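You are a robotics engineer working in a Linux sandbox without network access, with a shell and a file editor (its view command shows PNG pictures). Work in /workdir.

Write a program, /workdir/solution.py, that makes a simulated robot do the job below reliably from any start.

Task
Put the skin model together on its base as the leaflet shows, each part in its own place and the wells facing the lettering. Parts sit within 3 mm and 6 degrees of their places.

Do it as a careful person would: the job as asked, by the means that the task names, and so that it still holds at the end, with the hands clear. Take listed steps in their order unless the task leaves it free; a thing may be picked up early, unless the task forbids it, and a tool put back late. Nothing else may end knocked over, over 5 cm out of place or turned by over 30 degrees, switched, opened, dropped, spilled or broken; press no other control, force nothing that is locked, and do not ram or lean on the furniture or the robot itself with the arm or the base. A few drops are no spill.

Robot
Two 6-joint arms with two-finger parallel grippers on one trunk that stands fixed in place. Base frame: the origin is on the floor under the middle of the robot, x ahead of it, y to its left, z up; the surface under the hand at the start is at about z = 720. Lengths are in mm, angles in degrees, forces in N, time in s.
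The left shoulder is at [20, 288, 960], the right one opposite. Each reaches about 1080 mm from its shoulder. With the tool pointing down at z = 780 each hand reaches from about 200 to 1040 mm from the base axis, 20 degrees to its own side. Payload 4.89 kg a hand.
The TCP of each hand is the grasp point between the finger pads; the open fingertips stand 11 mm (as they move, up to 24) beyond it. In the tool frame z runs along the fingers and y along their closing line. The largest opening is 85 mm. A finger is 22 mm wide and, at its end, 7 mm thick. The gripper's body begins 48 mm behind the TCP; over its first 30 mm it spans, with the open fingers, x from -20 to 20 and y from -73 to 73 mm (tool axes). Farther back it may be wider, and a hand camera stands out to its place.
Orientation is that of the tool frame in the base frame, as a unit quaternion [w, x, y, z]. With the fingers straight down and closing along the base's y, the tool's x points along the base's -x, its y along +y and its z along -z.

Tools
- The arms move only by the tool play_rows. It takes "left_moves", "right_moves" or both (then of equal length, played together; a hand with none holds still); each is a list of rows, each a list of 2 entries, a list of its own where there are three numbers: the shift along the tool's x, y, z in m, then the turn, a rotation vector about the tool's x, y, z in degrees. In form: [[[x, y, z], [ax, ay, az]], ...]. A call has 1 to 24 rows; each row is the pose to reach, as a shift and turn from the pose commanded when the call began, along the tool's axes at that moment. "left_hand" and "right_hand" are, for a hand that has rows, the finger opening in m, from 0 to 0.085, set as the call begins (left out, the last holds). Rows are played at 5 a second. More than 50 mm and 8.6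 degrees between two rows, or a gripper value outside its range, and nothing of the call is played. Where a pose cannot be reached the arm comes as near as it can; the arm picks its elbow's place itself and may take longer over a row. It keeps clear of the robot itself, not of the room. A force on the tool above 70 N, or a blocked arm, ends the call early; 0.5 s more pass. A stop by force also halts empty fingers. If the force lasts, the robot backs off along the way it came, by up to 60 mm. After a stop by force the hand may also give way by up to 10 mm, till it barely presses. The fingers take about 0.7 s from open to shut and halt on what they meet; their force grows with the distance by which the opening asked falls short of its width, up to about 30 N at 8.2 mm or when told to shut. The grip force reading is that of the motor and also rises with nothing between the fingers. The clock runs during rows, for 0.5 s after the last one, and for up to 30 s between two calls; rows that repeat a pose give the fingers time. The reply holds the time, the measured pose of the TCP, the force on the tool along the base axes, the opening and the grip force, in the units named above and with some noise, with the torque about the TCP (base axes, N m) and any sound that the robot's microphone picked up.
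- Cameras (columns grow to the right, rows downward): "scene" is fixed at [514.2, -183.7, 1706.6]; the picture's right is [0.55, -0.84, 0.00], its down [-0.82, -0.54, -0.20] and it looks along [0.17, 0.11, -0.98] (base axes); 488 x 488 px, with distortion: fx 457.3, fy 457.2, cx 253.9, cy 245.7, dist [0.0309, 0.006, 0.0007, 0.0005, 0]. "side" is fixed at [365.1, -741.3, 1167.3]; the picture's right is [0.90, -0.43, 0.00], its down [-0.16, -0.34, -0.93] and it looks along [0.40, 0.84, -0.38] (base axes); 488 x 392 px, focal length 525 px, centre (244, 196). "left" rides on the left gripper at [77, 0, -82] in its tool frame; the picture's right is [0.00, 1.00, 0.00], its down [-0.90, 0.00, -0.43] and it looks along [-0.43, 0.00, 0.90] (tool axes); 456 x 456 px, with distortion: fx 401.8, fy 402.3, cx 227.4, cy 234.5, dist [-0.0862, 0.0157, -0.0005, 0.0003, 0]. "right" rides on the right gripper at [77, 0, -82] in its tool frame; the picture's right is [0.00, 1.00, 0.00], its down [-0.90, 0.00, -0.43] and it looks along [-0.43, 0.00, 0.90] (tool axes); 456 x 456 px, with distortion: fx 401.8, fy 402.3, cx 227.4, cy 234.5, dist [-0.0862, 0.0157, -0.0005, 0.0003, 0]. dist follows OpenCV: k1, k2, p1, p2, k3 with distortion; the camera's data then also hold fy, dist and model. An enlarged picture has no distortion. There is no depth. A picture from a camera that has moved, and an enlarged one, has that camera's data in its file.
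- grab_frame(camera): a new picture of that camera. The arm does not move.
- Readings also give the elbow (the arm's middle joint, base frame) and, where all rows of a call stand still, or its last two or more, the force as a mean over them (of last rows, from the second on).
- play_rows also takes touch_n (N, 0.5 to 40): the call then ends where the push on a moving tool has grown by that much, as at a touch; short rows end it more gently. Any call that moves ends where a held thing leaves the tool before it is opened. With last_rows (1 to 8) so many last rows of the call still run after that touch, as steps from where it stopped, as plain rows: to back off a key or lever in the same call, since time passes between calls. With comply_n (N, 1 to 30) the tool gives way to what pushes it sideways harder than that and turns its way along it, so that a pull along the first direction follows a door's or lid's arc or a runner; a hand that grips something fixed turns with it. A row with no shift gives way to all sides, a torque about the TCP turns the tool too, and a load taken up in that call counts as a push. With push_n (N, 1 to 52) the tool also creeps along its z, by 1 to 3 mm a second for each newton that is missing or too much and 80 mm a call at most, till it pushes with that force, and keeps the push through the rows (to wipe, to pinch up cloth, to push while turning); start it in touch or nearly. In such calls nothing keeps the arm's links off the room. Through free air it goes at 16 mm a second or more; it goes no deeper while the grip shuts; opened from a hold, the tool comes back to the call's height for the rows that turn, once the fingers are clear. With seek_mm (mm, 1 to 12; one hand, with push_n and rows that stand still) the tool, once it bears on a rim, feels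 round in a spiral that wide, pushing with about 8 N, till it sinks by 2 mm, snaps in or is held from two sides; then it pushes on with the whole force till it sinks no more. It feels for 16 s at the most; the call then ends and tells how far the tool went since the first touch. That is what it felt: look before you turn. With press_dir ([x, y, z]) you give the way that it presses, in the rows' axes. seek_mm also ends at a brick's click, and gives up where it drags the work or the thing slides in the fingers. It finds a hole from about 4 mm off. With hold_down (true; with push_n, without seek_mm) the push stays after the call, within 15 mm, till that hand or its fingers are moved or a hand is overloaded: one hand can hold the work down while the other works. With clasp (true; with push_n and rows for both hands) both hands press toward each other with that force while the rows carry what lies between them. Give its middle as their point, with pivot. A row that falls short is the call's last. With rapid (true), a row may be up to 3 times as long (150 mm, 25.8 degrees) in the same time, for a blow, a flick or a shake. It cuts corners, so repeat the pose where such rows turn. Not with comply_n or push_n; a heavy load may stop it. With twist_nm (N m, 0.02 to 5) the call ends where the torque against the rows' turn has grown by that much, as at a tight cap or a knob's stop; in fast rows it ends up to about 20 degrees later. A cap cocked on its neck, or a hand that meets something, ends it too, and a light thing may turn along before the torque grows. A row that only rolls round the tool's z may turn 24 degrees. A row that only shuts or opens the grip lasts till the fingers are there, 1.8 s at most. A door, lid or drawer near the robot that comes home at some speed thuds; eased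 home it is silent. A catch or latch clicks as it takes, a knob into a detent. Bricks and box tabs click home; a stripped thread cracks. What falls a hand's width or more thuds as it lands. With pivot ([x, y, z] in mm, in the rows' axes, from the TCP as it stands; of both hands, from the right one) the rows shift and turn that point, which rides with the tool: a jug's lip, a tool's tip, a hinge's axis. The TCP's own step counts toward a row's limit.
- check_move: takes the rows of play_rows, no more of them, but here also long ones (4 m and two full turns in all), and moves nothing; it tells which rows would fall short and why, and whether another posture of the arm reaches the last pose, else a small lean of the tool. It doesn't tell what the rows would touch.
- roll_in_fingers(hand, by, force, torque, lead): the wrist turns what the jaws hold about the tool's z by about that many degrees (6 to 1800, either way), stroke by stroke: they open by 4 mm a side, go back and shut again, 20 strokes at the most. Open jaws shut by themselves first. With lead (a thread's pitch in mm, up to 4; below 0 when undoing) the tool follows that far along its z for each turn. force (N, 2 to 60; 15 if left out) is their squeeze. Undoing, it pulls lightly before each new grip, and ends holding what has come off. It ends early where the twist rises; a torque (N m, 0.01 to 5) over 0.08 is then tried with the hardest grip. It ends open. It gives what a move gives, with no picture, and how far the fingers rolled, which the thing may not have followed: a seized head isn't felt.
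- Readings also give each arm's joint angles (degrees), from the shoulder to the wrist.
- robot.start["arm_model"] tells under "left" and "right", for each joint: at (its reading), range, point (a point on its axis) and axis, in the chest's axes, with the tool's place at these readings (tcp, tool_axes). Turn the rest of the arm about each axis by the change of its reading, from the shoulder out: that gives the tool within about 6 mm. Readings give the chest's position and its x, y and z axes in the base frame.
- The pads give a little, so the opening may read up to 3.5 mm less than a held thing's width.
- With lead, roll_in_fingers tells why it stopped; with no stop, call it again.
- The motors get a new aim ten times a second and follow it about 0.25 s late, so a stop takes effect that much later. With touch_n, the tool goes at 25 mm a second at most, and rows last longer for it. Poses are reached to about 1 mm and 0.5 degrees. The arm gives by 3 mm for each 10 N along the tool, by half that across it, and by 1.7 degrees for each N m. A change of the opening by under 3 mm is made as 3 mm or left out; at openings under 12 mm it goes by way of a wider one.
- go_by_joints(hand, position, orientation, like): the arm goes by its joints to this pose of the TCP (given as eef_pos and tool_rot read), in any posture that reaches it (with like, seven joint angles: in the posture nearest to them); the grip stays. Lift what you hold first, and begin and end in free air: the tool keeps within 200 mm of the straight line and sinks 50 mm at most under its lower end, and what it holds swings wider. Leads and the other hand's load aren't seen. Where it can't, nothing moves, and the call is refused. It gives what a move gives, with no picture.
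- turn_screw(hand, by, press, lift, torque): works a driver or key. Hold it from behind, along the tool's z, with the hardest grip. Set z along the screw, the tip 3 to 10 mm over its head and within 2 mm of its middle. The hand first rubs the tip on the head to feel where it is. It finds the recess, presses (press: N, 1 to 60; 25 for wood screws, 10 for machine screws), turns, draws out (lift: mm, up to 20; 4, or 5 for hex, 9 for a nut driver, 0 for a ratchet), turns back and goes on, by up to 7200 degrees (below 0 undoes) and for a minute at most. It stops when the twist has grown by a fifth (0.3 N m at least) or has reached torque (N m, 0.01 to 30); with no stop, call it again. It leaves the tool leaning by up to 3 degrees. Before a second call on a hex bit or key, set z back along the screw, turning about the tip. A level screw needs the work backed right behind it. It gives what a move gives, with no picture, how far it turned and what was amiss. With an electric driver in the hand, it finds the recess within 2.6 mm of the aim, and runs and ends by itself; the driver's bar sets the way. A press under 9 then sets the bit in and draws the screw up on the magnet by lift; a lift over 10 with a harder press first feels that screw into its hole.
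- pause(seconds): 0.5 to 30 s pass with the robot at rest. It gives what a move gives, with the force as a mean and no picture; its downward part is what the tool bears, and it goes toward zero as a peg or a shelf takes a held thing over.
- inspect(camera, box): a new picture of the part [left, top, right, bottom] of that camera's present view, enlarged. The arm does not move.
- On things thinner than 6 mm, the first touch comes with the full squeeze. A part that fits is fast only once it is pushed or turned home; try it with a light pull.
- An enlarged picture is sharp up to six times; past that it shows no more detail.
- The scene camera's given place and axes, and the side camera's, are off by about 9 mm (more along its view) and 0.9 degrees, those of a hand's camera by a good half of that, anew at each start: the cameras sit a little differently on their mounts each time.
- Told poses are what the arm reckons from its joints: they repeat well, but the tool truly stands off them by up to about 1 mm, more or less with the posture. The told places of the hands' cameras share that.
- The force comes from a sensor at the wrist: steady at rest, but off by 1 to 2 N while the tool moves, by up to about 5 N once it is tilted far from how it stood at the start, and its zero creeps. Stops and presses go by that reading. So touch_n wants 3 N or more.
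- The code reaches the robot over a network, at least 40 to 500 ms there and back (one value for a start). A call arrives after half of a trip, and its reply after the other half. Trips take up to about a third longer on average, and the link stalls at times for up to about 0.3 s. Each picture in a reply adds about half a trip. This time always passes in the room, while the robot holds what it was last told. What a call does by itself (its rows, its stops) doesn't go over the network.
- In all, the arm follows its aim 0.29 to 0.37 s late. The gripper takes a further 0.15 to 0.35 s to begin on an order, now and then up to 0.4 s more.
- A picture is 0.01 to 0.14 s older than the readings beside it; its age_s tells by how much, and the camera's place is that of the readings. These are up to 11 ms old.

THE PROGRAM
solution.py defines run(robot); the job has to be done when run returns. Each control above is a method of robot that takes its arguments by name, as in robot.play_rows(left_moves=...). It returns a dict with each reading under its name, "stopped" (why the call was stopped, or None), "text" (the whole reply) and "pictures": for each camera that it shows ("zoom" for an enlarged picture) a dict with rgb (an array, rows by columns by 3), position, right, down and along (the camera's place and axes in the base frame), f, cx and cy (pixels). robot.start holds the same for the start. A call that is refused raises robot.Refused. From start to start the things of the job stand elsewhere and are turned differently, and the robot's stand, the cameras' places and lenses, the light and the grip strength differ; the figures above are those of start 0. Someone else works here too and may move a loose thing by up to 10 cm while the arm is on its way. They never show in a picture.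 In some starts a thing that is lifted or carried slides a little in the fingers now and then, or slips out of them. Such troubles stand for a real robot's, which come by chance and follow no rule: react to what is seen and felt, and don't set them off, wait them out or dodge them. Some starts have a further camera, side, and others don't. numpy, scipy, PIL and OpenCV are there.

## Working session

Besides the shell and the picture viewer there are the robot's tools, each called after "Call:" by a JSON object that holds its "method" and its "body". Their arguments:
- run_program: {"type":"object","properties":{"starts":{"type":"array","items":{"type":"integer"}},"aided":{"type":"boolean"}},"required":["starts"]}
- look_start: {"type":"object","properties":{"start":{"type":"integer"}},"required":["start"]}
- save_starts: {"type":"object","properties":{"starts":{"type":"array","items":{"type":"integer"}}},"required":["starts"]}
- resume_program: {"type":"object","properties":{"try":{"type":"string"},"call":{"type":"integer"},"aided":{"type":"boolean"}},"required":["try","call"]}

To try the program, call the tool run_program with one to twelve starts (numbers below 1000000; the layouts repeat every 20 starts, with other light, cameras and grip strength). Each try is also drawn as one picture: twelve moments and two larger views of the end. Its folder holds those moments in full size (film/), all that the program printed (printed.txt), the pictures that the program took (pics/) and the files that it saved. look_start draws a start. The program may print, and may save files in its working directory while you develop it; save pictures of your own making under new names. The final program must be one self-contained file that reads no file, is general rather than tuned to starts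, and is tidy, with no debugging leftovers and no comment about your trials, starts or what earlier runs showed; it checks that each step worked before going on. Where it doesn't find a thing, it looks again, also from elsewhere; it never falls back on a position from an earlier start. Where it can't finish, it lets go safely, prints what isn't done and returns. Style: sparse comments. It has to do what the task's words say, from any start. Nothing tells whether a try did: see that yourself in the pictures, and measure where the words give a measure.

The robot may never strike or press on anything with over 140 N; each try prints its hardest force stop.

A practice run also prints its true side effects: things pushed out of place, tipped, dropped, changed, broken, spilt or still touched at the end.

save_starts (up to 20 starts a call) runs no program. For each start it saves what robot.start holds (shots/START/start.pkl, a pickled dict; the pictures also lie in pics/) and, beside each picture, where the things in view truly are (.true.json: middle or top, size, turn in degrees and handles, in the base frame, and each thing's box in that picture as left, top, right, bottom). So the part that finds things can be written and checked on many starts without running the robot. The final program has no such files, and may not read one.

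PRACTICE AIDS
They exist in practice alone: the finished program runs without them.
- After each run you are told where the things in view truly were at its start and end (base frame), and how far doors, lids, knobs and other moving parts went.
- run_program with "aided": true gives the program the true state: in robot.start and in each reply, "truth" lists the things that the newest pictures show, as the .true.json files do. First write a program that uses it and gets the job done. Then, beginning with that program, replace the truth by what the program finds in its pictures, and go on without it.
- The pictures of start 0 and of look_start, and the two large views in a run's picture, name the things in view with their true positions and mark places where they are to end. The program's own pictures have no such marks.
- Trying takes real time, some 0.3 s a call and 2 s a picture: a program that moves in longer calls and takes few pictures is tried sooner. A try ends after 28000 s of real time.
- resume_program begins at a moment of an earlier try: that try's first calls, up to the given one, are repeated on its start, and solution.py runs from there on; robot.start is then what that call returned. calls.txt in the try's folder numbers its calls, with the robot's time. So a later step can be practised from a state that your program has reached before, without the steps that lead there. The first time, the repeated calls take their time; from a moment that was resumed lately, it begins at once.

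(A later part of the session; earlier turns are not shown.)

```bash
cd /workdir && ls && wc -l src/* && cat src/a_geom.py src/b_shapes.py
```

```text
c0.npy
lib0.py
m.py
meas.py
meas2.py
mont.py
pics
runs
shots
solution.py
src
start0
tab.py
tab2.py
v
  157 src/a_geom.py
  261 src/b_shapes.py
  228 src/c_vision.py
   85 src/d_arm.py
  731 total
"""Put the skin model together on its base.

Every thing is known by its shape and found by fitting that shape to camera pictures.
Lengths are in mm, angles in degrees; a pose is a 4 x 4 matrix in the base frame.
"""
from collections import namedtuple
from itertools import permutations, product

import cv2
import numpy as np
from scipy.spatial.transform import Rotation

X, Y, Z = np.eye(3)
NONE = np.zeros(3)
TABLE = 720.0
BOARD_HEIGHT, BASE_HEIGHT, POST_TOP = 8.0, 22.0, 96.0
POSTS = ((12, 64), (12, -64))
WELLS = ((-22.5, 42), (-22.5, 14), (-22.5, -14), (-22.5, -42))
WELL_DEPTH = 24.0
GROOVES = (16, -16)
STEM = 4.3
OPEN = 85.0

# Hue, its tolerance and the least saturation.
HUES = {
    "red": (2, 13, 0.45), "blue": (215, 20, 0.4), "teal": (177, 20, 0.33), "purple": (278, 26, 0.27),
    "yellow": (51, 12, 0.35), "pink": (358, 17, 0.12), "tan": (29, 9, 0.25),
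}


class Setback(Exception):
    """A step did not work; the part has to be looked for and tried again."""


# Geometry

def frame(at=NONE, turn=NONE):
    at, turn = np.broadcast_arrays(np.asarray(at, float), np.asarray(turn, float))
    pose = np.zeros(at.shape[:-1] + (4, 4))
    pose[..., :3, :3] = Rotation.from_rotvec(np.radians(turn)).as_matrix()
    pose[..., :3, 3] = at
    pose[..., 3, 3] = 1
    return pose


def from_axes(at, x, y, z):
    return frame(at, turn_of(np.column_stack([x, y, z])))


def turn_of(pose):
    return Rotation.from_matrix(pose[..., :3, :3]).as_rotvec(degrees=True)


def inv(pose):
    return np.linalg.inv(pose)


def norm(v):
    return np.linalg.norm(v, axis=-1)


def unit(v):
    return v / np.maximum(norm(v), 1e-9)[..., None]


def angle(a, b):
    return np.degrees(np.arccos(np.clip(np.sum(a * b, axis=-1), -1, 1)))


def ramp(value, low, high):
    return np.clip((value - low) / (high - low), 0, 1)


def carry(pose, points):
    return np.asarray(points) @ pose[:3, :3].T + pose[:3, 3]


def raised(pose, height):
    return frame(height * Z) @ pose


DOWN = frame(turn=180 * Y)


def attitude(tool):
    """Split a tool's orientation into its lean from straight down and its yaw."""
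    lean = unit(np.cross(-Z, tool[..., :3, 2])) * angle(-Z, tool[..., :3, 2])[..., None]
    level = frame(turn=-lean) @ tool
    return lean, np.degrees(np.arctan2(-level[..., 0, 1], level[..., 1, 1]))


def blend(a, b, shares):
    """Tool poses between two; the yaw never passes through the wrist's dead side."""
    (lean_a, yaw_a), (lean_b, yaw_b) = attitude(a), attitude(b)
    s = np.asarray(shares)[:, None]
    leaned = frame(a[:3, 3] + s * (b[:3, 3] - a[:3, 3]), lean_a + s * (lean_b - lean_a))
    return leaned @ frame(turn=(yaw_a + s * (yaw_b - yaw_a)) * Z) @ DOWN


def boxes(pose, blocks):
    """Blocks (x0, x1, y0, y1, z0, z1) at a pose, each as rows: three axes, centre, half size."""
    limits = np.reshape(blocks, (-1, 3, 2))
    out = np.empty((len(limits), 5, 3))
    out[:, :3] = pose[:3, :3].T
    out[:, 3] = carry(pose, limits.mean(axis=2))
    out[:, 4] = np.ptp(limits, axis=2) / 2
    return out


def corners(solid):
    signs = np.array(list(product((-1, 1), repeat=3)))
    return solid[:, None, 3] + (signs * solid[:, None, 4]) @ solid[:, :3]


def gaps(first, second):
    """Separation of each box of the first set from each of the second; negative where they overlap."""
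    a, b = np.broadcast_arrays(first[:, None], second[None])
    crossed = np.cross(a[:, :, :3, None], b[:, :, None, :3]).reshape(*a.shape[:2], 9, 3)
    crossed = np.where(norm(crossed)[..., None] > 1e-3, unit(crossed), Z)
    axes = np.concatenate([a[:, :, :3], b[:, :, :3], crossed], axis=2)
    gap = np.abs(axes @ (a[:, :, 3] - b[:, :, 3])[..., None])
    for box in (a, b):
        gap -= np.abs(axes @ box[:, :, :3].swapaxes(2, 3)) @ box[:, :, 4, :, None]
    return gap.max(axis=(2, 3))


def first_hit(eye, points, solid, shrink=0.0):
    """The share of the way from the eye to each point at which a box is met, or infinity."""
    start = np.einsum("bij,bj->bi", solid[:, :3], eye - solid[:, 3])
    way = np.einsum("bij,nj->nbi", solid[:, :3], points - eye) + 1e-9
    half = solid[:, 4] - shrink
    one, two = (-half - start) / way, (half - start) / way
    enter, leave = np.minimum(one, two).max(axis=2), np.maximum(one, two).min(axis=2)
    return np.where((enter < leave) & (enter > 0), enter, np.inf).min(axis=1, initial=np.inf)


def finger_length(width):
    return np.sqrt(57 ** 2 - ((width - 12) / 2) ** 2) - 32.7


def finger_blocks(width):
    tip, face = finger_length(width), width / 2
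    finger = ((11, 0, 7.5, 0, 38), (7.5, 7.5, 13.5, 6, 38), (15, 0, 31, 38, 58))
    return [(-half, half, side * (face + inner), side * (face + outer), tip - far, tip - near)
            for half, inner, outer, near, far in finger for side in (1, -1)]


def palm_blocks(width):
    tip, span = finger_length(width), min(width / 2 + 44, 74)
    return [(-20, 20, -span, span, tip - 75, tip - 58), (-20, 20, -74, 74, -100, tip - 75),
            (-58, 42, -42, 42, -170, -82), (62, 108, -16, 16, -125, -78)]


def hand_blocks(width):
    return finger_blocks(width) + palm_blocks(width)


# Shapes

Grip = namedtuple("Grip", "pose span opening cost")


class Shape:
    """What a thing looks like, the room it takes and the ways to hold it.

    A mark is a row: point, tangent, two normals that both have to face the eye, the radius by
    which a round outline stands off the point, and a weight. Edges are marks; so is paint,
    where a negative weight means that the colour must be absent.
    """

    def __init__(self, kind, size, spacing):
        self.kind, self.size, self.spacing = kind, np.array(size, float), spacing
        self.middle = self.size[2] / 2 * Z
        self.radius = norm(self.size) / 2
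        self.blocks = [(-size[0] / 2, size[0] / 2, -size[1] / 2, size[1] / 2, 0, size[2])]
        self.edges = np.empty((0, 14))
        self.paint = {}
        self.anchors = []
        self.grips = []
        self.axis = None

    @staticmethod
    def marks(points, tangent, face=NONE, other=NONE, bulge=0.0, weight=1.0):
        rows = np.empty((len(points), 14))
        rows[:, 0:3], rows[:, 3:6], rows[:, 6:9], rows[:, 9:12] = points, tangent, face, other
        rows[:, 12], rows[:, 13] = bulge, weight
        return rows

    def along(self, a, b, **looks):
        a, b = np.array(a, float), np.array(b, float)
        count = max(2, round(norm(b - a) / self.spacing))
        return self.marks(a + np.outer((np.arange(count) + 0.5) / count, b - a), unit(b - a), **looks)

    def line(self, a, b, **looks):
        self.edges = np.vstack([self.edges, self.along(a, b, **looks)])

    def tube(self, a, b, radius, **looks):
        for side in (1, -1):
            self.line(a, b, bulge=side * radius, **looks)

    def ring(self, centre, radius, face, rim=False, weight=1.0):
        turns = np.linspace(0, 2 * np.pi, 16, endpoint=False)
        out = np.outer(np.cos(turns), X) + np.outer(np.sin(turns), np.cross(face, X))
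        for sides in ((face, NONE), (-face, out))[:1 + rim]:
            rows = self.marks(np.array(centre) + radius * out, np.cross(face, out), *sides, weight=weight)
            self.edges = np.vstack([self.edges, rows])

    def outline(self, rounding=0.0, side_weight=1.0):
        half = self.size / 2 - rounding
        for a, b in permutations((X, Y, Z, -X, -Y, -Z), 2):
            if a @ b == 0:
                centre, way = self.middle + (a + b) * half, np.cross(a, b) * half
                self.line(centre - way, centre + way, face=a, other=-b if rounding else NONE,
                          bulge=rounding, weight=1 if a[2] else side_weight)

    def notch(self, centre, half):
        self.edges = self.edges[np.any(np.abs(self.edges[:, :3] - centre) > half, axis=1)]

    def stripe(self, colour, a, b, **looks):
        self.paint[colour] = np.vstack([self.paint.get(colour, self.edges[:0]), self.along(a, b, **looks)])

    def tube_paint(self, colour, a, b, radius):
        for side in (1, -1):
            self.stripe(colour, a, b, bulge=side * radius * 0.5)
            self.stripe(colour, a, b, bulge=side * (radius + 3), weight=-0.5)

    def grip(self, tip, closing, pointing, span, play, cost):
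        for y in (closing, -closing):
            pose = from_axes(tip - finger_length(span) * pointing, np.cross(y, pointing), y, pointing)
            self.grips.append(Grip(pose, span, span + play, cost))

    def bar_grips(self, closing, face, depths, plays):
        half = abs(self.size @ face) / 2
        for depth, play, shift, lean in product(depths, plays, (0, 28, -28), range(-50, 51, 10)):
            sin, cos = np.sin(np.radians(lean)), np.cos(np.radians(lean))
            tip = self.middle + shift * Y + (half - depth + 11 * abs(sin)) * face
            cost = 2.5 * (depth < depths[0]) + 0.3 * (play < plays[0]) + 2 * (shift != 0)
            self.grip(tip, closing, sin * Y - cos * face, self.size @ closing, play, cost)

    def equals(self, pose):
        """All poses in which the thing looks and fits the same."""
        if self.axis is None:
            return pose[None]
        level = np.cross(pose[2, :3], self.axis)
        spin = np.degrees(np.arctan2(level @ np.cross(self.axis, X), level @ X))
        if norm(level) < 0.1:
            spin = -np.degrees(np.arctan2(pose[1, 0], pose[0, 0]))
        spins = frame(turn=np.outer(spin + np.arange(0, 360, 15), self.axis))
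        if self.kind == "vessel":
            spins = np.concatenate([spins, spins @ frame(turn=180 * Z)])
        return pose @ frame(self.middle) @ spins @ frame(-self.middle)

    def rests(self):
        """The ways it can lie on a level surface, with its middle above the origin."""
        turns = {"layer": (NONE, 180 * Y, 90 * Y, -90 * Y), "peg": (NONE, 90 * X)}.get(self.kind, (NONE,))
        turned = [frame(turn=turn) @ frame(-self.middle) for turn in turns]
        return [raised(pose, abs(pose[2, :3] @ self.size) / 2) for pose in turned]


def board_shape():
    shape = Shape("fixture", (310, 500, BOARD_HEIGHT), 12)
    shape.outline(rounding=1.5)
    shape.blocks += [(-116, -94, y - 11, y + 11, 8, 17) for y in (-225, -175, 175, 225)]
    shape.blocks += [(x - 4, x + 4, y - 12, y + 12, 8, 22) for x in (-45, 15) for y in (-200, 200)]
    for y in (-240, -115, 115, 240):
        shape.stripe("dark", (-145, y, 8), (30, y, 8))
    return shape


def base_shape():
    shape = Shape("fixture", (110, 190, BASE_HEIGHT), 4)
    shape.outline(rounding=3.8, side_weight=0.3)
    for x, y in POSTS:
        shape.tube((x, y, BASE_HEIGHT + 4), (x, y, POST_TOP - 3), 4)
        shape.ring((x, y, POST_TOP), 2.1, Z, weight=0.5)
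        shape.blocks.append((x - 4, x + 4, y - 4, y + 4, BASE_HEIGHT, POST_TOP))
    for x in (-32, 45):
        shape.stripe("pale", (x, -88, BASE_HEIGHT), (x, 88, BASE_HEIGHT))
    for a, b in (((-70, -95), (-70, 95)), ((-55, 110), (55, 110)), ((-55, -110), (55, -110))):
        shape.stripe("dark", (*a, 0), (*b, 0))
    return shape


def layer_shape(height, colour):
    shape = Shape("layer", (56, 152, height), 4)
    shape.outline(side_weight=0.3)
    for face, level in ((Z, height), (-Z, 0)):
        for x, y in POSTS:
            shape.ring((x, y, level - 0.7 * face[2]), 4.5, face)
        for x in (-8, 22):
            shape.stripe(colour, (x, -72, level), (x, 72, level), face=face)
        shape.bar_grips(X, face, (min(height - 2.5, 20), 8), (12, 7))
    for face in (X, -X):
        shape.stripe(colour, shape.middle + 28 * face - 72 * Y, shape.middle + 28 * face + 72 * Y,
                     face=face, weight=0.3)
        shape.bar_grips(Z, face, (28, 14), (14, 7))
    shape.anchors = [("hole", 4.5, [(x, y, z) for x, y in POSTS for z in (height, 0)]),
                     (colour, height / 2, [(0, y, height / 2) for y in range(-60, 61, 15)])]
    return shape


def fat_shape():
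    shape = layer_shape(26, "yellow")
    for y in GROOVES:
        shape.notch((0, y, 26), (30, 7, 1))
        for side in (-6.3, 6.3):
            shape.line((-28, y + side, 26), (28, y + side, 26), face=Z)
    return shape


def dermis_shape():
    shape = layer_shape(36, "pink")
    for y in GROOVES:
        shape.notch((0, y, 0), (30, 7, 1))
        for side in (-6.3, 6.3):
            shape.line((-28, y + side, 0), (28, y + side, 0), face=-Z)
    for x, y in WELLS:
        shape.ring((x, y, 35.2), 7.5, Z, weight=1.3)
        shape.notch((-30, y, 36), (2.5, 7, 1))
        for side in (-4.9, 4.9):
            shape.line((-28, y + side, 14), (-28, y + side, 34), face=-X, weight=0.4)
    return shape


def epidermis_shape():
    shape = layer_shape(13, "tan")
    for x, y in WELLS:
        shape.ring((x, y, 12.4), 3.5, Z)
        shape.ring((x, y, 0.6), 3.5, -Z)
    return shape


def vessel_shape(colour):
    shape = Shape("vessel", (12, 84, 12), 3)
    shape.axis = Y
    shape.tube((0, -41, 6), (0, 41, 6), 6)
    shape.tube_paint(colour, (0, -40, 6), (0, 40, 6), 6)
    for end in (1, -1):
        shape.ring((0, 41.6 * end, 6), 5.8, end * Y, rim=True, weight=1.5)
        shape.stripe(colour, (0, 50 * end, 6), (0, 59 * end, 6), weight=-2)
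    shape.anchors = [(colour, 6, [(0, y, 6) for y in range(-36, 37, 8)])]
    shape.bar_grips(X, Z, (10.5,), (8,))
    return shape


def peg_shape(height, colour, stem_colour, profile, collar):
    shape = Shape("peg", (14, 14, height), 1.5)
    shape.axis = Z
    shape.blocks = [(-7, 7, -7, 7, 0, 21.5), (-2.2, 2.2, -2.2, 2.2, 21.5, height)]
    for z in np.arange(profile[0][0], profile[0][-1], 3):
        shape.tube(z * Z, (z + 3) * Z, np.interp(z + 1.5, *profile))
    shape.tube(24 * Z, (height - 2) * Z, STEM / 2)
    shape.ring(1.2 * Z, profile[1][0], -Z, rim=True)
    shape.ring(21.4 * Z, collar, Z, rim=True, weight=0.6)
    shape.ring((height - 1.3) * Z, 1.9, Z, rim=True, weight=0.3)
    shape.tube_paint(colour, 3 * Z, 20 * Z, 7)
    shape.stripe(stem_colour, 25 * Z, (height - 2) * Z)
    shape.stripe(stem_colour, (height + 6) * Z, (height + 15) * Z, weight=-1)
    shape.anchors = [(colour, 7, [(0, 0, z) for z in (8, 12, 16, 20)])]
    if stem_colour != colour:
        shape.anchors.append(("hole", 2.5, [(0, 0, z) for z in range(26, height, 8)]))
    for lean in (0, 15, 40, 50, 70, 90):
        sin, cos = np.sin(np.radians(lean)), np.cos(np.radians(lean))
        beyond = 11 * cos if lean < 35 else 5.5
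        start = max(25.5 if lean < 35 else 24, height - 32)
        corner = beyond * Y + (start + min((beyond + 7) * sin / max(cos, 0.01), 22 * sin)) * Z
        shape.grip(corner - 11 * (cos * Y + sin * Z), X, sin * Y - cos * Z, STEM, 11, lean / 200)
    return shape


class Thing:
    """A shape at a pose. A part also has a seat on a host, and heights at which it engages."""

    def __init__(self, name, shape, host=None, seat=None, stages=()):
        self.name, self.shape = name, shape
        self.host, self.seat, self.stages = host, seat, stages
        self.pose = None
        self.done = False

    @property
    def middle(self):
        return carry(self.pose, self.shape.middle)

    @property
    def solid(self):
        return boxes(self.pose, self.shape.blocks)

    @property
    def goal(self):
        return self.host.pose @ self.seat

    def off(self, pose):
        """The shift and the angle between where it is and that pose."""
        shift = self.middle - carry(pose, self.shape.middle)
        if self.shape.axis is None:
            return shift, norm(turn_of(self.pose @ inv(pose)))
        turn = angle(self.pose[:3, :3] @ self.shape.axis, pose[:3, :3] @ self.shape.axis)
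        return shift, min(turn, 180 - turn) if self.shape.kind == "vessel" else turn


def leaflet_parts(base):
    """The parts in the leaflet's order; the wells read HAIR SWEAT NERVE HAIR."""
    post = POST_TOP - BASE_HEIGHT
    fat = Thing("fat layer", fat_shape(), base, frame(BASE_HEIGHT * Z), (post,))
    dermis = Thing("dermis", dermis_shape(), base, frame((BASE_HEIGHT + 26) * Z), (post - 26,))
    epidermis = Thing("epidermis", epidermis_shape(), base, frame((BASE_HEIGHT + 62) * Z),
                      (68 - WELL_DEPTH, post - 62))
    vessels = [Thing(name, vessel_shape(colour), fat, frame((0, y, 19.8), 90 * Z), (6,))
               for name, colour, y in zip(("artery", "vein"), ("red", "blue"), GROOVES)]
    hair = peg_shape(68, "pale", "dark", ((3, 6, 12, 18, 21), (6.8, 7, 5.8, 6.8, 7)), 7)
    gland = peg_shape(46, "teal", "teal", ((2, 17), (6.55, 6.55)), 5)
    nerve = peg_shape(40, "purple", "purple", ((2, 20), (6.6, 6.6)), 6.8)
    pegs = [Thing(name, shape, dermis, frame((*WELLS[well], 36 - WELL_DEPTH)), (WELL_DEPTH,))
            for name, shape, well in (("sweat gland", gland, 1), ("nerve ending", nerve, 2),
                                      ("left hair", hair, 0), ("right hair", hair, 3))]
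    return [fat, *vessels, dermis, *pegs, epidermis]
```

```bash
cd /workdir && cat src/c_vision.py src/d_arm.py
```

```text
# Vision

class View:
    """A picture without distortion, and the pose of the camera that took it."""

    def __init__(self, picture):
        self.told = from_axes(picture["position"], picture["right"], picture["down"], picture["along"])
        self.pose = self.told
        self.f = picture["f"]
        self.centre = np.array([picture["cx"], picture["cy"]]) - 0.5
        rgb = np.ascontiguousarray(picture["rgb"], dtype=np.uint8)
        if picture.get("dist") is not None:
            lens = np.array([[self.f, 0, self.centre[0]], [0, self.f, self.centre[1]], [0, 0, 1]])
            rgb = cv2.undistort(rgb, lens, np.array(picture["dist"], float))
        self.rgb = rgb.astype(np.float32)
        self.size = np.array(rgb.shape[1::-1])
        self.clear = np.pad(np.ones(self.size[::-1] - 8, np.uint8), 4)
        self.cache = {}

    @property
    def eye(self):
        return self.pose[:3, 3]

    def pixels(self, local):
        return local[..., :2] / np.maximum(local[..., 2:], 5) * self.f + self.centre

    def project(self, points):
        return self.pixels(carry(inv(self.pose), points))

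    def scale(self, point):
        return self.f / max(carry(inv(self.pose), point)[2], 30)

    def drop(self, pixels, height):
        """Where the rays through these pixels come down to a height."""
        rays = np.column_stack([(pixels - self.centre) / self.f, np.ones(len(pixels))]) @ self.pose[:3, :3].T
        return self.eye + rays * ((height - self.eye[2]) / np.minimum(rays[:, 2], -0.01))[:, None]

    def blind(self, solid):
        for box in corners(solid):
            local = carry(inv(self.pose), box)
            if local[:, 2].min() > 15:
                cv2.fillConvexPoly(self.clear, cv2.convexHull(np.int32(self.pixels(local))), 0)

    def at(self, image, pixels):
        index = np.clip(np.rint(pixels), 0, self.size - 1).astype(int)
        return image[index[..., 1], index[..., 0]]

    def slopes(self, blur):
        smooth = cv2.GaussianBlur(self.rgb, (0, 0), blur) * (blur / 8)
        return cv2.Sobel(smooth, -1, 1, 0), cv2.Sobel(smooth, -1, 0, 1)

    def directions(self, blur):
        """Edge directions as doubled angles, of length near one on any clear edge."""
        level = max(0, round(2 * np.log2(blur)))
        if level not in self.cache:
            gx, gy = self.slopes(2 ** (level / 2))
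            xx, yy, xy = (gx * gx).sum(2), (gy * gy).sum(2), (gx * gy).sum(2)
            strength = np.sqrt(xx + yy)
            self.cache[level] = np.dstack([xx - yy, 2 * xy]) / (strength * (strength + 7) + 1e-3)[..., None]
        return self.cache[level]

    def tint(self, colour):
        """How much each pixel looks like a colour, from 0 to 1."""
        if colour not in self.cache:
            hue, full, light = cv2.split(cv2.cvtColor(cv2.GaussianBlur(self.rgb, (0, 0), 0.8), cv2.COLOR_RGB2HSV))
            if colour == "pale":
                like = ramp(light, 95, 150) * ramp(full, 0.42, 0.3)
            elif colour == "dark":
                like = ramp(light, 165, 90)
            elif colour == "hole":
                like = -np.log(light + 40)
            else:
                middle, slack, least = HUES[colour]
                away = np.abs((hue - middle + 180) % 360 - 180)
                like = ramp(away, 1.4 * slack, 0.7 * slack) * ramp(full, least - 0.07, least + 0.07)
            self.cache[colour] = like.astype(np.float32)
        return self.cache[colour]

    def spots(self, colour, radius):
        """Pixels where a blob of that colour stands out from all sides but one line, best first."""
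        inner = cv2.GaussianBlur(self.tint(colour), (0, 0), max(0.7, 0.5 * radius))
        pairs = []
        for turn in np.radians((0, 45, 90, 135)):
            step = np.rint(1.9 * radius * np.array([np.sin(turn), np.cos(turn)])).astype(int)
            pairs.append(inner - np.maximum(np.roll(inner, step, (0, 1)), np.roll(inner, -step, (0, 1))))
        lift = np.mean(pairs, axis=0) * self.clear
        side = 2 * int(max(radius, 3)) + 1
        rows, columns = np.nonzero((lift > 0.1) & (lift == cv2.dilate(lift, np.ones((side, side)))))
        return np.column_stack([columns, rows])[np.argsort(-lift[rows, columns])]

    def trace(self, marks, poses):
        """Marks of a thing at each pose: place before the camera, pixel, normal and weight."""
        moves = (inv(self.pose) @ poses).astype(np.float32)
        marks, turn = marks.astype(np.float32), moves[:, :3, :3].swapaxes(1, 2)
        local = marks[:, 0:3] @ turn + moves[:, None, :3, 3]
        ray = unit(local)
        across = np.cross(ray, marks[:, 3:6] @ turn)
        length = norm(across)
        local += marks[:, 12:13] * across / (length[..., None] + 1e-6)
        weight = marks[:, 13] * np.where(marks[:, 13] < 0, length > 0.6, length)
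        for face in (marks[:, 6:9], marks[:, 9:12]):
            weight *= np.einsum("kni,kni->kn", face @ turn, ray) <= -0.04 * norm(face)
        pixels = self.pixels(local)
        return local, pixels, unit(across[..., :2]), weight * self.at(self.clear, pixels)

    def exposed(self, marks, pose, cover):
        """The marks that none of the covering boxes hides."""
        points = carry(self.pose, self.trace(marks, pose[None])[0][0])
        return marks[first_hit(self.eye, points, cover, shrink=0.8) > 1]

    def nearest_edges(self, pixels, normals, reach):
        """The distance in pixels along each normal to the best edge within reach; NaN if none."""
        if "slopes" not in self.cache:
            gx, gy = self.slopes(1.2)
            self.cache["slopes"] = gx, gy, max(2.0, 3 * np.median(norm(gx)))
        gx, gy, grain = self.cache["slopes"]
        shares = np.linspace(-1.1, 1.1, 23)
        probe = (pixels[:, None] + (reach[:, None] * shares)[..., None] * normals[:, None]).astype(np.float32)
        dx, dy = (cv2.remap(g, probe, None, cv2.INTER_CUBIC) for g in (gx, gy))
        nx, ny = normals[:, None, :1], normals[:, None, 1:]
        steep, askew = norm(dx * nx + dy * ny), norm(dy * nx - dx * ny)
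        before, here, after = steep[:, :-2], steep[:, 1:-1], steep[:, 2:]
        peak = (here > before) & (here >= after) & (here > grain) & (here > 1.3 * askew[:, 1:-1])
        best = np.arange(len(pixels)), np.argmax(peak * here * np.exp(-shares[1:-1] ** 2), axis=1)
        fine = (before - after)[best] / np.minimum(2 * (before - 2 * here + after)[best], -1e-6)
        return np.where(peak[best], (shares[1:-1][best[1]] + 0.1 * fine) * reach, np.nan)


Slack = namedtuple("Slack", "owners spread axes", defaults=[None])
Slack.__doc__ = "Things or views that may move together by about this much along and round these axes."


def match(shape, poses, views, blur, cover=None):
    """How well edges and colours agree with each pose, tolerant by about blur mm."""
    totals = np.zeros((4, len(poses)))
    thin = max(1, len(shape.edges) // 200)
    for view in views:
        for colour, marks in (("edge", shape.edges), *shape.paint.items()):
            marks = marks[::thin] if cover is None else view.exposed(marks[::thin], poses[0], cover)
            _, pixels, normal, weight = view.trace(marks, poses)
            if colour == "edge":
                field = view.at(view.directions(blur * view.scale(poses[0, :3, 3])), pixels)
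                nx, ny = normal[..., 0], normal[..., 1]
                agreement = field[..., 0] * (nx * nx - ny * ny) + field[..., 1] * 2 * nx * ny
                totals[:2] += (weight * agreement).sum(1), weight.sum(1)
            else:
                totals[2:] += (weight * view.at(view.tint(colour), pixels)).sum(1), weight.clip(0).sum(1)
    edges, paint = totals[0] / (totals[1] + 4), totals[2] / (totals[3] + 1)
    return edges + (0.25 if shape.kind == "layer" else 0.6) * paint


def misfit(thing, view, reach, cover):
    """Per visible edge mark: its place, the way in which it is measured, the miss in mm, its weight."""
    marks = view.exposed(thing.shape.edges, thing.pose, cover)
    traced = [values[0] for values in view.trace(marks, thing.pose[None])]
    local, pixels, normal, weight = (values[traced[3] > 0] for values in traced)
    if not len(local):
        return local, local, weight, weight
    scale = view.f / local[:, 2]
    miss = view.nearest_edges(pixels, normal, np.maximum(reach * scale, 1.3)) / scale
    way = np.column_stack([normal, -np.sum(normal * local[:, :2], axis=1) / local[:, 2]])
    return carry(view.pose, local), way @ view.pose[:3, :3].T, miss, weight


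def fit(things, views, slacks, reaches, cover_of):
    """Move what has slack till the things' edges lie on those in the pictures."""
    prior = 1 / np.concatenate([slack.spread for slack in slacks]) ** 2
    moved = np.zeros(len(prior))
    for reach in reaches:
        rows = []
        for thing, view in product(things, views):
            points, way, miss, weight = misfit(thing, view, reach, cover_of(thing))
            row = []
            for slack in slacks:
                axes = view.pose if slack.axes is None else slack.axes
                sign = (thing in slack.owners) - (view in slack.owners)
                lever = np.radians(np.cross(points - axes[:3, 3], way))
                row += [sign * way @ axes[:3, :3], sign * lever @ axes[:3, :3]]
            rows.append(np.column_stack([*row, miss, weight])[np.isfinite(miss)])
        rows = np.vstack(rows)
        slope, miss, weight = rows[:, :-2], rows[:, -2], rows[:, -1]
        step = np.zeros(len(prior))
        for softness in (1, 0.5, 0.3, 0.25):
            trust = 4 * weight / (1 + ((miss - slope @ step) / (softness * reach)) ** 2) ** 1.5
            step = np.linalg.solve(slope.T * trust @ slope + np.diag(prior), slope.T @ (trust * miss) - prior * moved)
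        moved += step
        for slack, change in zip(slacks, step.reshape(-1, 2, 3)):
            for owner in slack.owners:
                axes = owner.pose if slack.axes is None else slack.axes
                owner.pose = axes @ frame(*change) @ inv(axes) @ owner.pose


def likeness(thing, views, cover):
    """From 0 to 1: how much of the thing's edges and paint the pictures show where they should be."""
    found, expected, painted, area = 0, 3, 0, 0.5
    for view in views:
        _, _, miss, weight = misfit(thing, view, 0.9, cover)
        found, expected = found + weight[np.isfinite(miss)].sum(), expected + weight.sum()
        for colour, marks in thing.shape.paint.items():
            _, pixels, _, weight = view.trace(view.exposed(marks, thing.pose, cover), thing.pose[None])
            painted += np.sum(weight * view.at(view.tint(colour), pixels))
            area += weight.clip(0).sum()
    share = 0.12 if thing.shape.kind == "layer" else 0.35
    return (1 - share) * found / expected + share * painted / area


def settle(thing, views, spread, cover_of, axes=None):
    """Search round a thing's pose, coarse to fine, and fit it there. Returns its likeness."""
    axes = frame(thing.middle) if axes is None else axes
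    spread, cover = np.array(spread, float), cover_of(thing)
    dice = np.random.default_rng(0)
    guess, elite = thing.pose, np.zeros((1, 6))
    for share in (1, 0.5, 0.25, 0.12):
        trials = elite[dice.integers(len(elite), size=350)] + dice.normal(size=(350, 6)) * spread * share
        trials = np.vstack([elite, trials])
        poses = axes @ frame(trials[:, :3], trials[:, 3:]) @ inv(axes) @ guess
        blur = np.clip(0.4 * share * spread[:3].max(), 0.6, thing.shape.size.min() / 4)
        scores = match(thing.shape, poses, views, blur, cover) - 0.004 * np.sum((trials / spread) ** 2, axis=1)
        elite = trials[np.argsort(-scores)[:8]]
    results = []
    for start in (guess, poses[np.argmax(scores)]):
        thing.pose = start
        fit([thing], views, [Slack([thing], spread, axes)], (2.5, 1.5, 1, 0.8), cover_of)
        results.append((likeness(thing, views, cover), thing.pose))
    score, thing.pose = results[int(results[1][0] > results[0][0] + 0.015)]
    return score


# The arms

class Arm:
    """One arm: its readings, its reach and its moves."""

    def __init__(self, robot, side):
        self.robot, self.side = robot, side
        start = robot.start
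        self.model = {key: np.array(value) for key, value in start["arm_model"][side].items()}
        self.chest = from_axes(start["chest position"], *start["chest axes"])
        self.shoulder = carry(self.chest, self.model["point"][0])
        self.outward = np.sign(self.shoulder[1])
        self.rest = frame((390, 480 * self.outward, TABLE + 190)) @ DOWN
        self.offset = np.eye(4)
        self.load = None
        self.in_hand = self.grip = None
        self.read(start)
        self.aim = self.tool

    def read(self, reply):
        w, x, y, z = reply[f"{self.side}_tool_rot"]
        turn = Rotation.from_quat([x, y, z, w]).as_rotvec(degrees=True)
        self.tool = self.offset @ frame(reply[f"{self.side}_eef_pos"], turn)
        self.width = reply[f"{self.side}_width"]
        self.force = np.array(reply[f"{self.side}_wrist_force"])
        if self.load:
            self.load.pose = self.tool @ self.in_hand

    def correct(self, shift):
        self.offset, self.tool, self.aim = (frame(shift) @ pose for pose in (self.offset, self.tool, self.aim))

    def joints(self, tool):
        """The places of the joints with the tool at this pose, or None if it is out of easy reach."""
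        model = self.model
        turns = np.zeros(len(model["at"]))
        home = from_axes(model["tcp"], *model["tool_axes"])
        for goal in blend(self.chest @ home, tool, [0.25, 0.5, 0.75] + [1] * 5):
            chain = [self.chest]
            for link in frame(model["point"], model["axis"] * turns[:, None]) @ frame(-model["point"]):
                chain.append(chain[-1] @ link)
            here, chain = chain[-1] @ home, np.array(chain[:-1])
            axes = np.einsum("kij,kj->ki", chain[:, :3, :3], model["axis"])
            points = np.einsum("kij,kj->ki", chain[:, :3, :3], model["point"]) + chain[:, :3, 3]
            slope = np.hstack([np.radians(np.cross(axes, here[:3, 3] - points)), 4 * axes])
            error = np.concatenate([goal[:3, 3] - here[:3, 3], 4 * turn_of(goal @ inv(here))])
            step = np.linalg.solve(slope @ slope.T + 0.01 * np.eye(len(turns)), slope @ error)
            turns += step / max(1, np.abs(step).max() / 45)
            turns = np.clip(turns, model["range"][:, 0] + 14 - model["at"], model["range"][:, 1] - 8 - model["at"])
        return points if norm(error) < 1 else None

    def solid(self, tool):
        hand = boxes(tool, hand_blocks(self.width))
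        return np.concatenate([hand, boxes(tool @ self.in_hand, self.load.shape.blocks)]) if self.load else hand

    def play(self, poses, width=None, touch=None):
        """Play poses as the rows of one call. Returns whether the last one was reached."""
        steps = inv(self.aim) @ np.array(poses)
        call = {f"{self.side}_moves": np.stack([steps[:, :3, 3] / 1000, turn_of(steps)], axis=1).tolist()}
        if width is not None:
            call[f"{self.side}_hand"] = float(min(width, OPEN)) / 1000
        if touch:
            call["touch_n"] = touch
        reply = self.robot.play_rows(**call)
        self.read(reply)
        there = not reply["stopped"] and norm(self.tool[:3, 3] - poses[-1][:3, 3]) < 4
        self.aim = blend(poses[-1], self.tool, [0.35])[0] if there else self.tool
        if self.load and self.width < self.grip.span - min(5, 0.6 * self.grip.span):
            raise Setback(f"the {self.load.name} slipped out of the fingers")
        return there

    def move(self, *stops, step=45, width=None, touch=None):
        """Go through these poses in straight lines, and come to rest at the last."""
        rows = [self.aim]
        for stop in stops:
            (lean_a, yaw_a), (lean_b, yaw_b) = attitude(rows[-1]), attitude(stop)
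            turn = abs(yaw_b - yaw_a) + norm(lean_b - lean_a)
            count = int(max(norm(stop[:3, 3] - rows[-1][:3, 3]) / step, turn / 8.3)) + 1
            rows.extend(blend(rows[-1], stop, np.arange(1, count + 1) / count))
        rows = rows[1:] + rows[-1:]
        return all(self.play(rows[i:i + 20], width, touch) for i in range(0, len(rows), 20))

    def fingers(self, width):
        self.play([self.aim] * 3, width)
```

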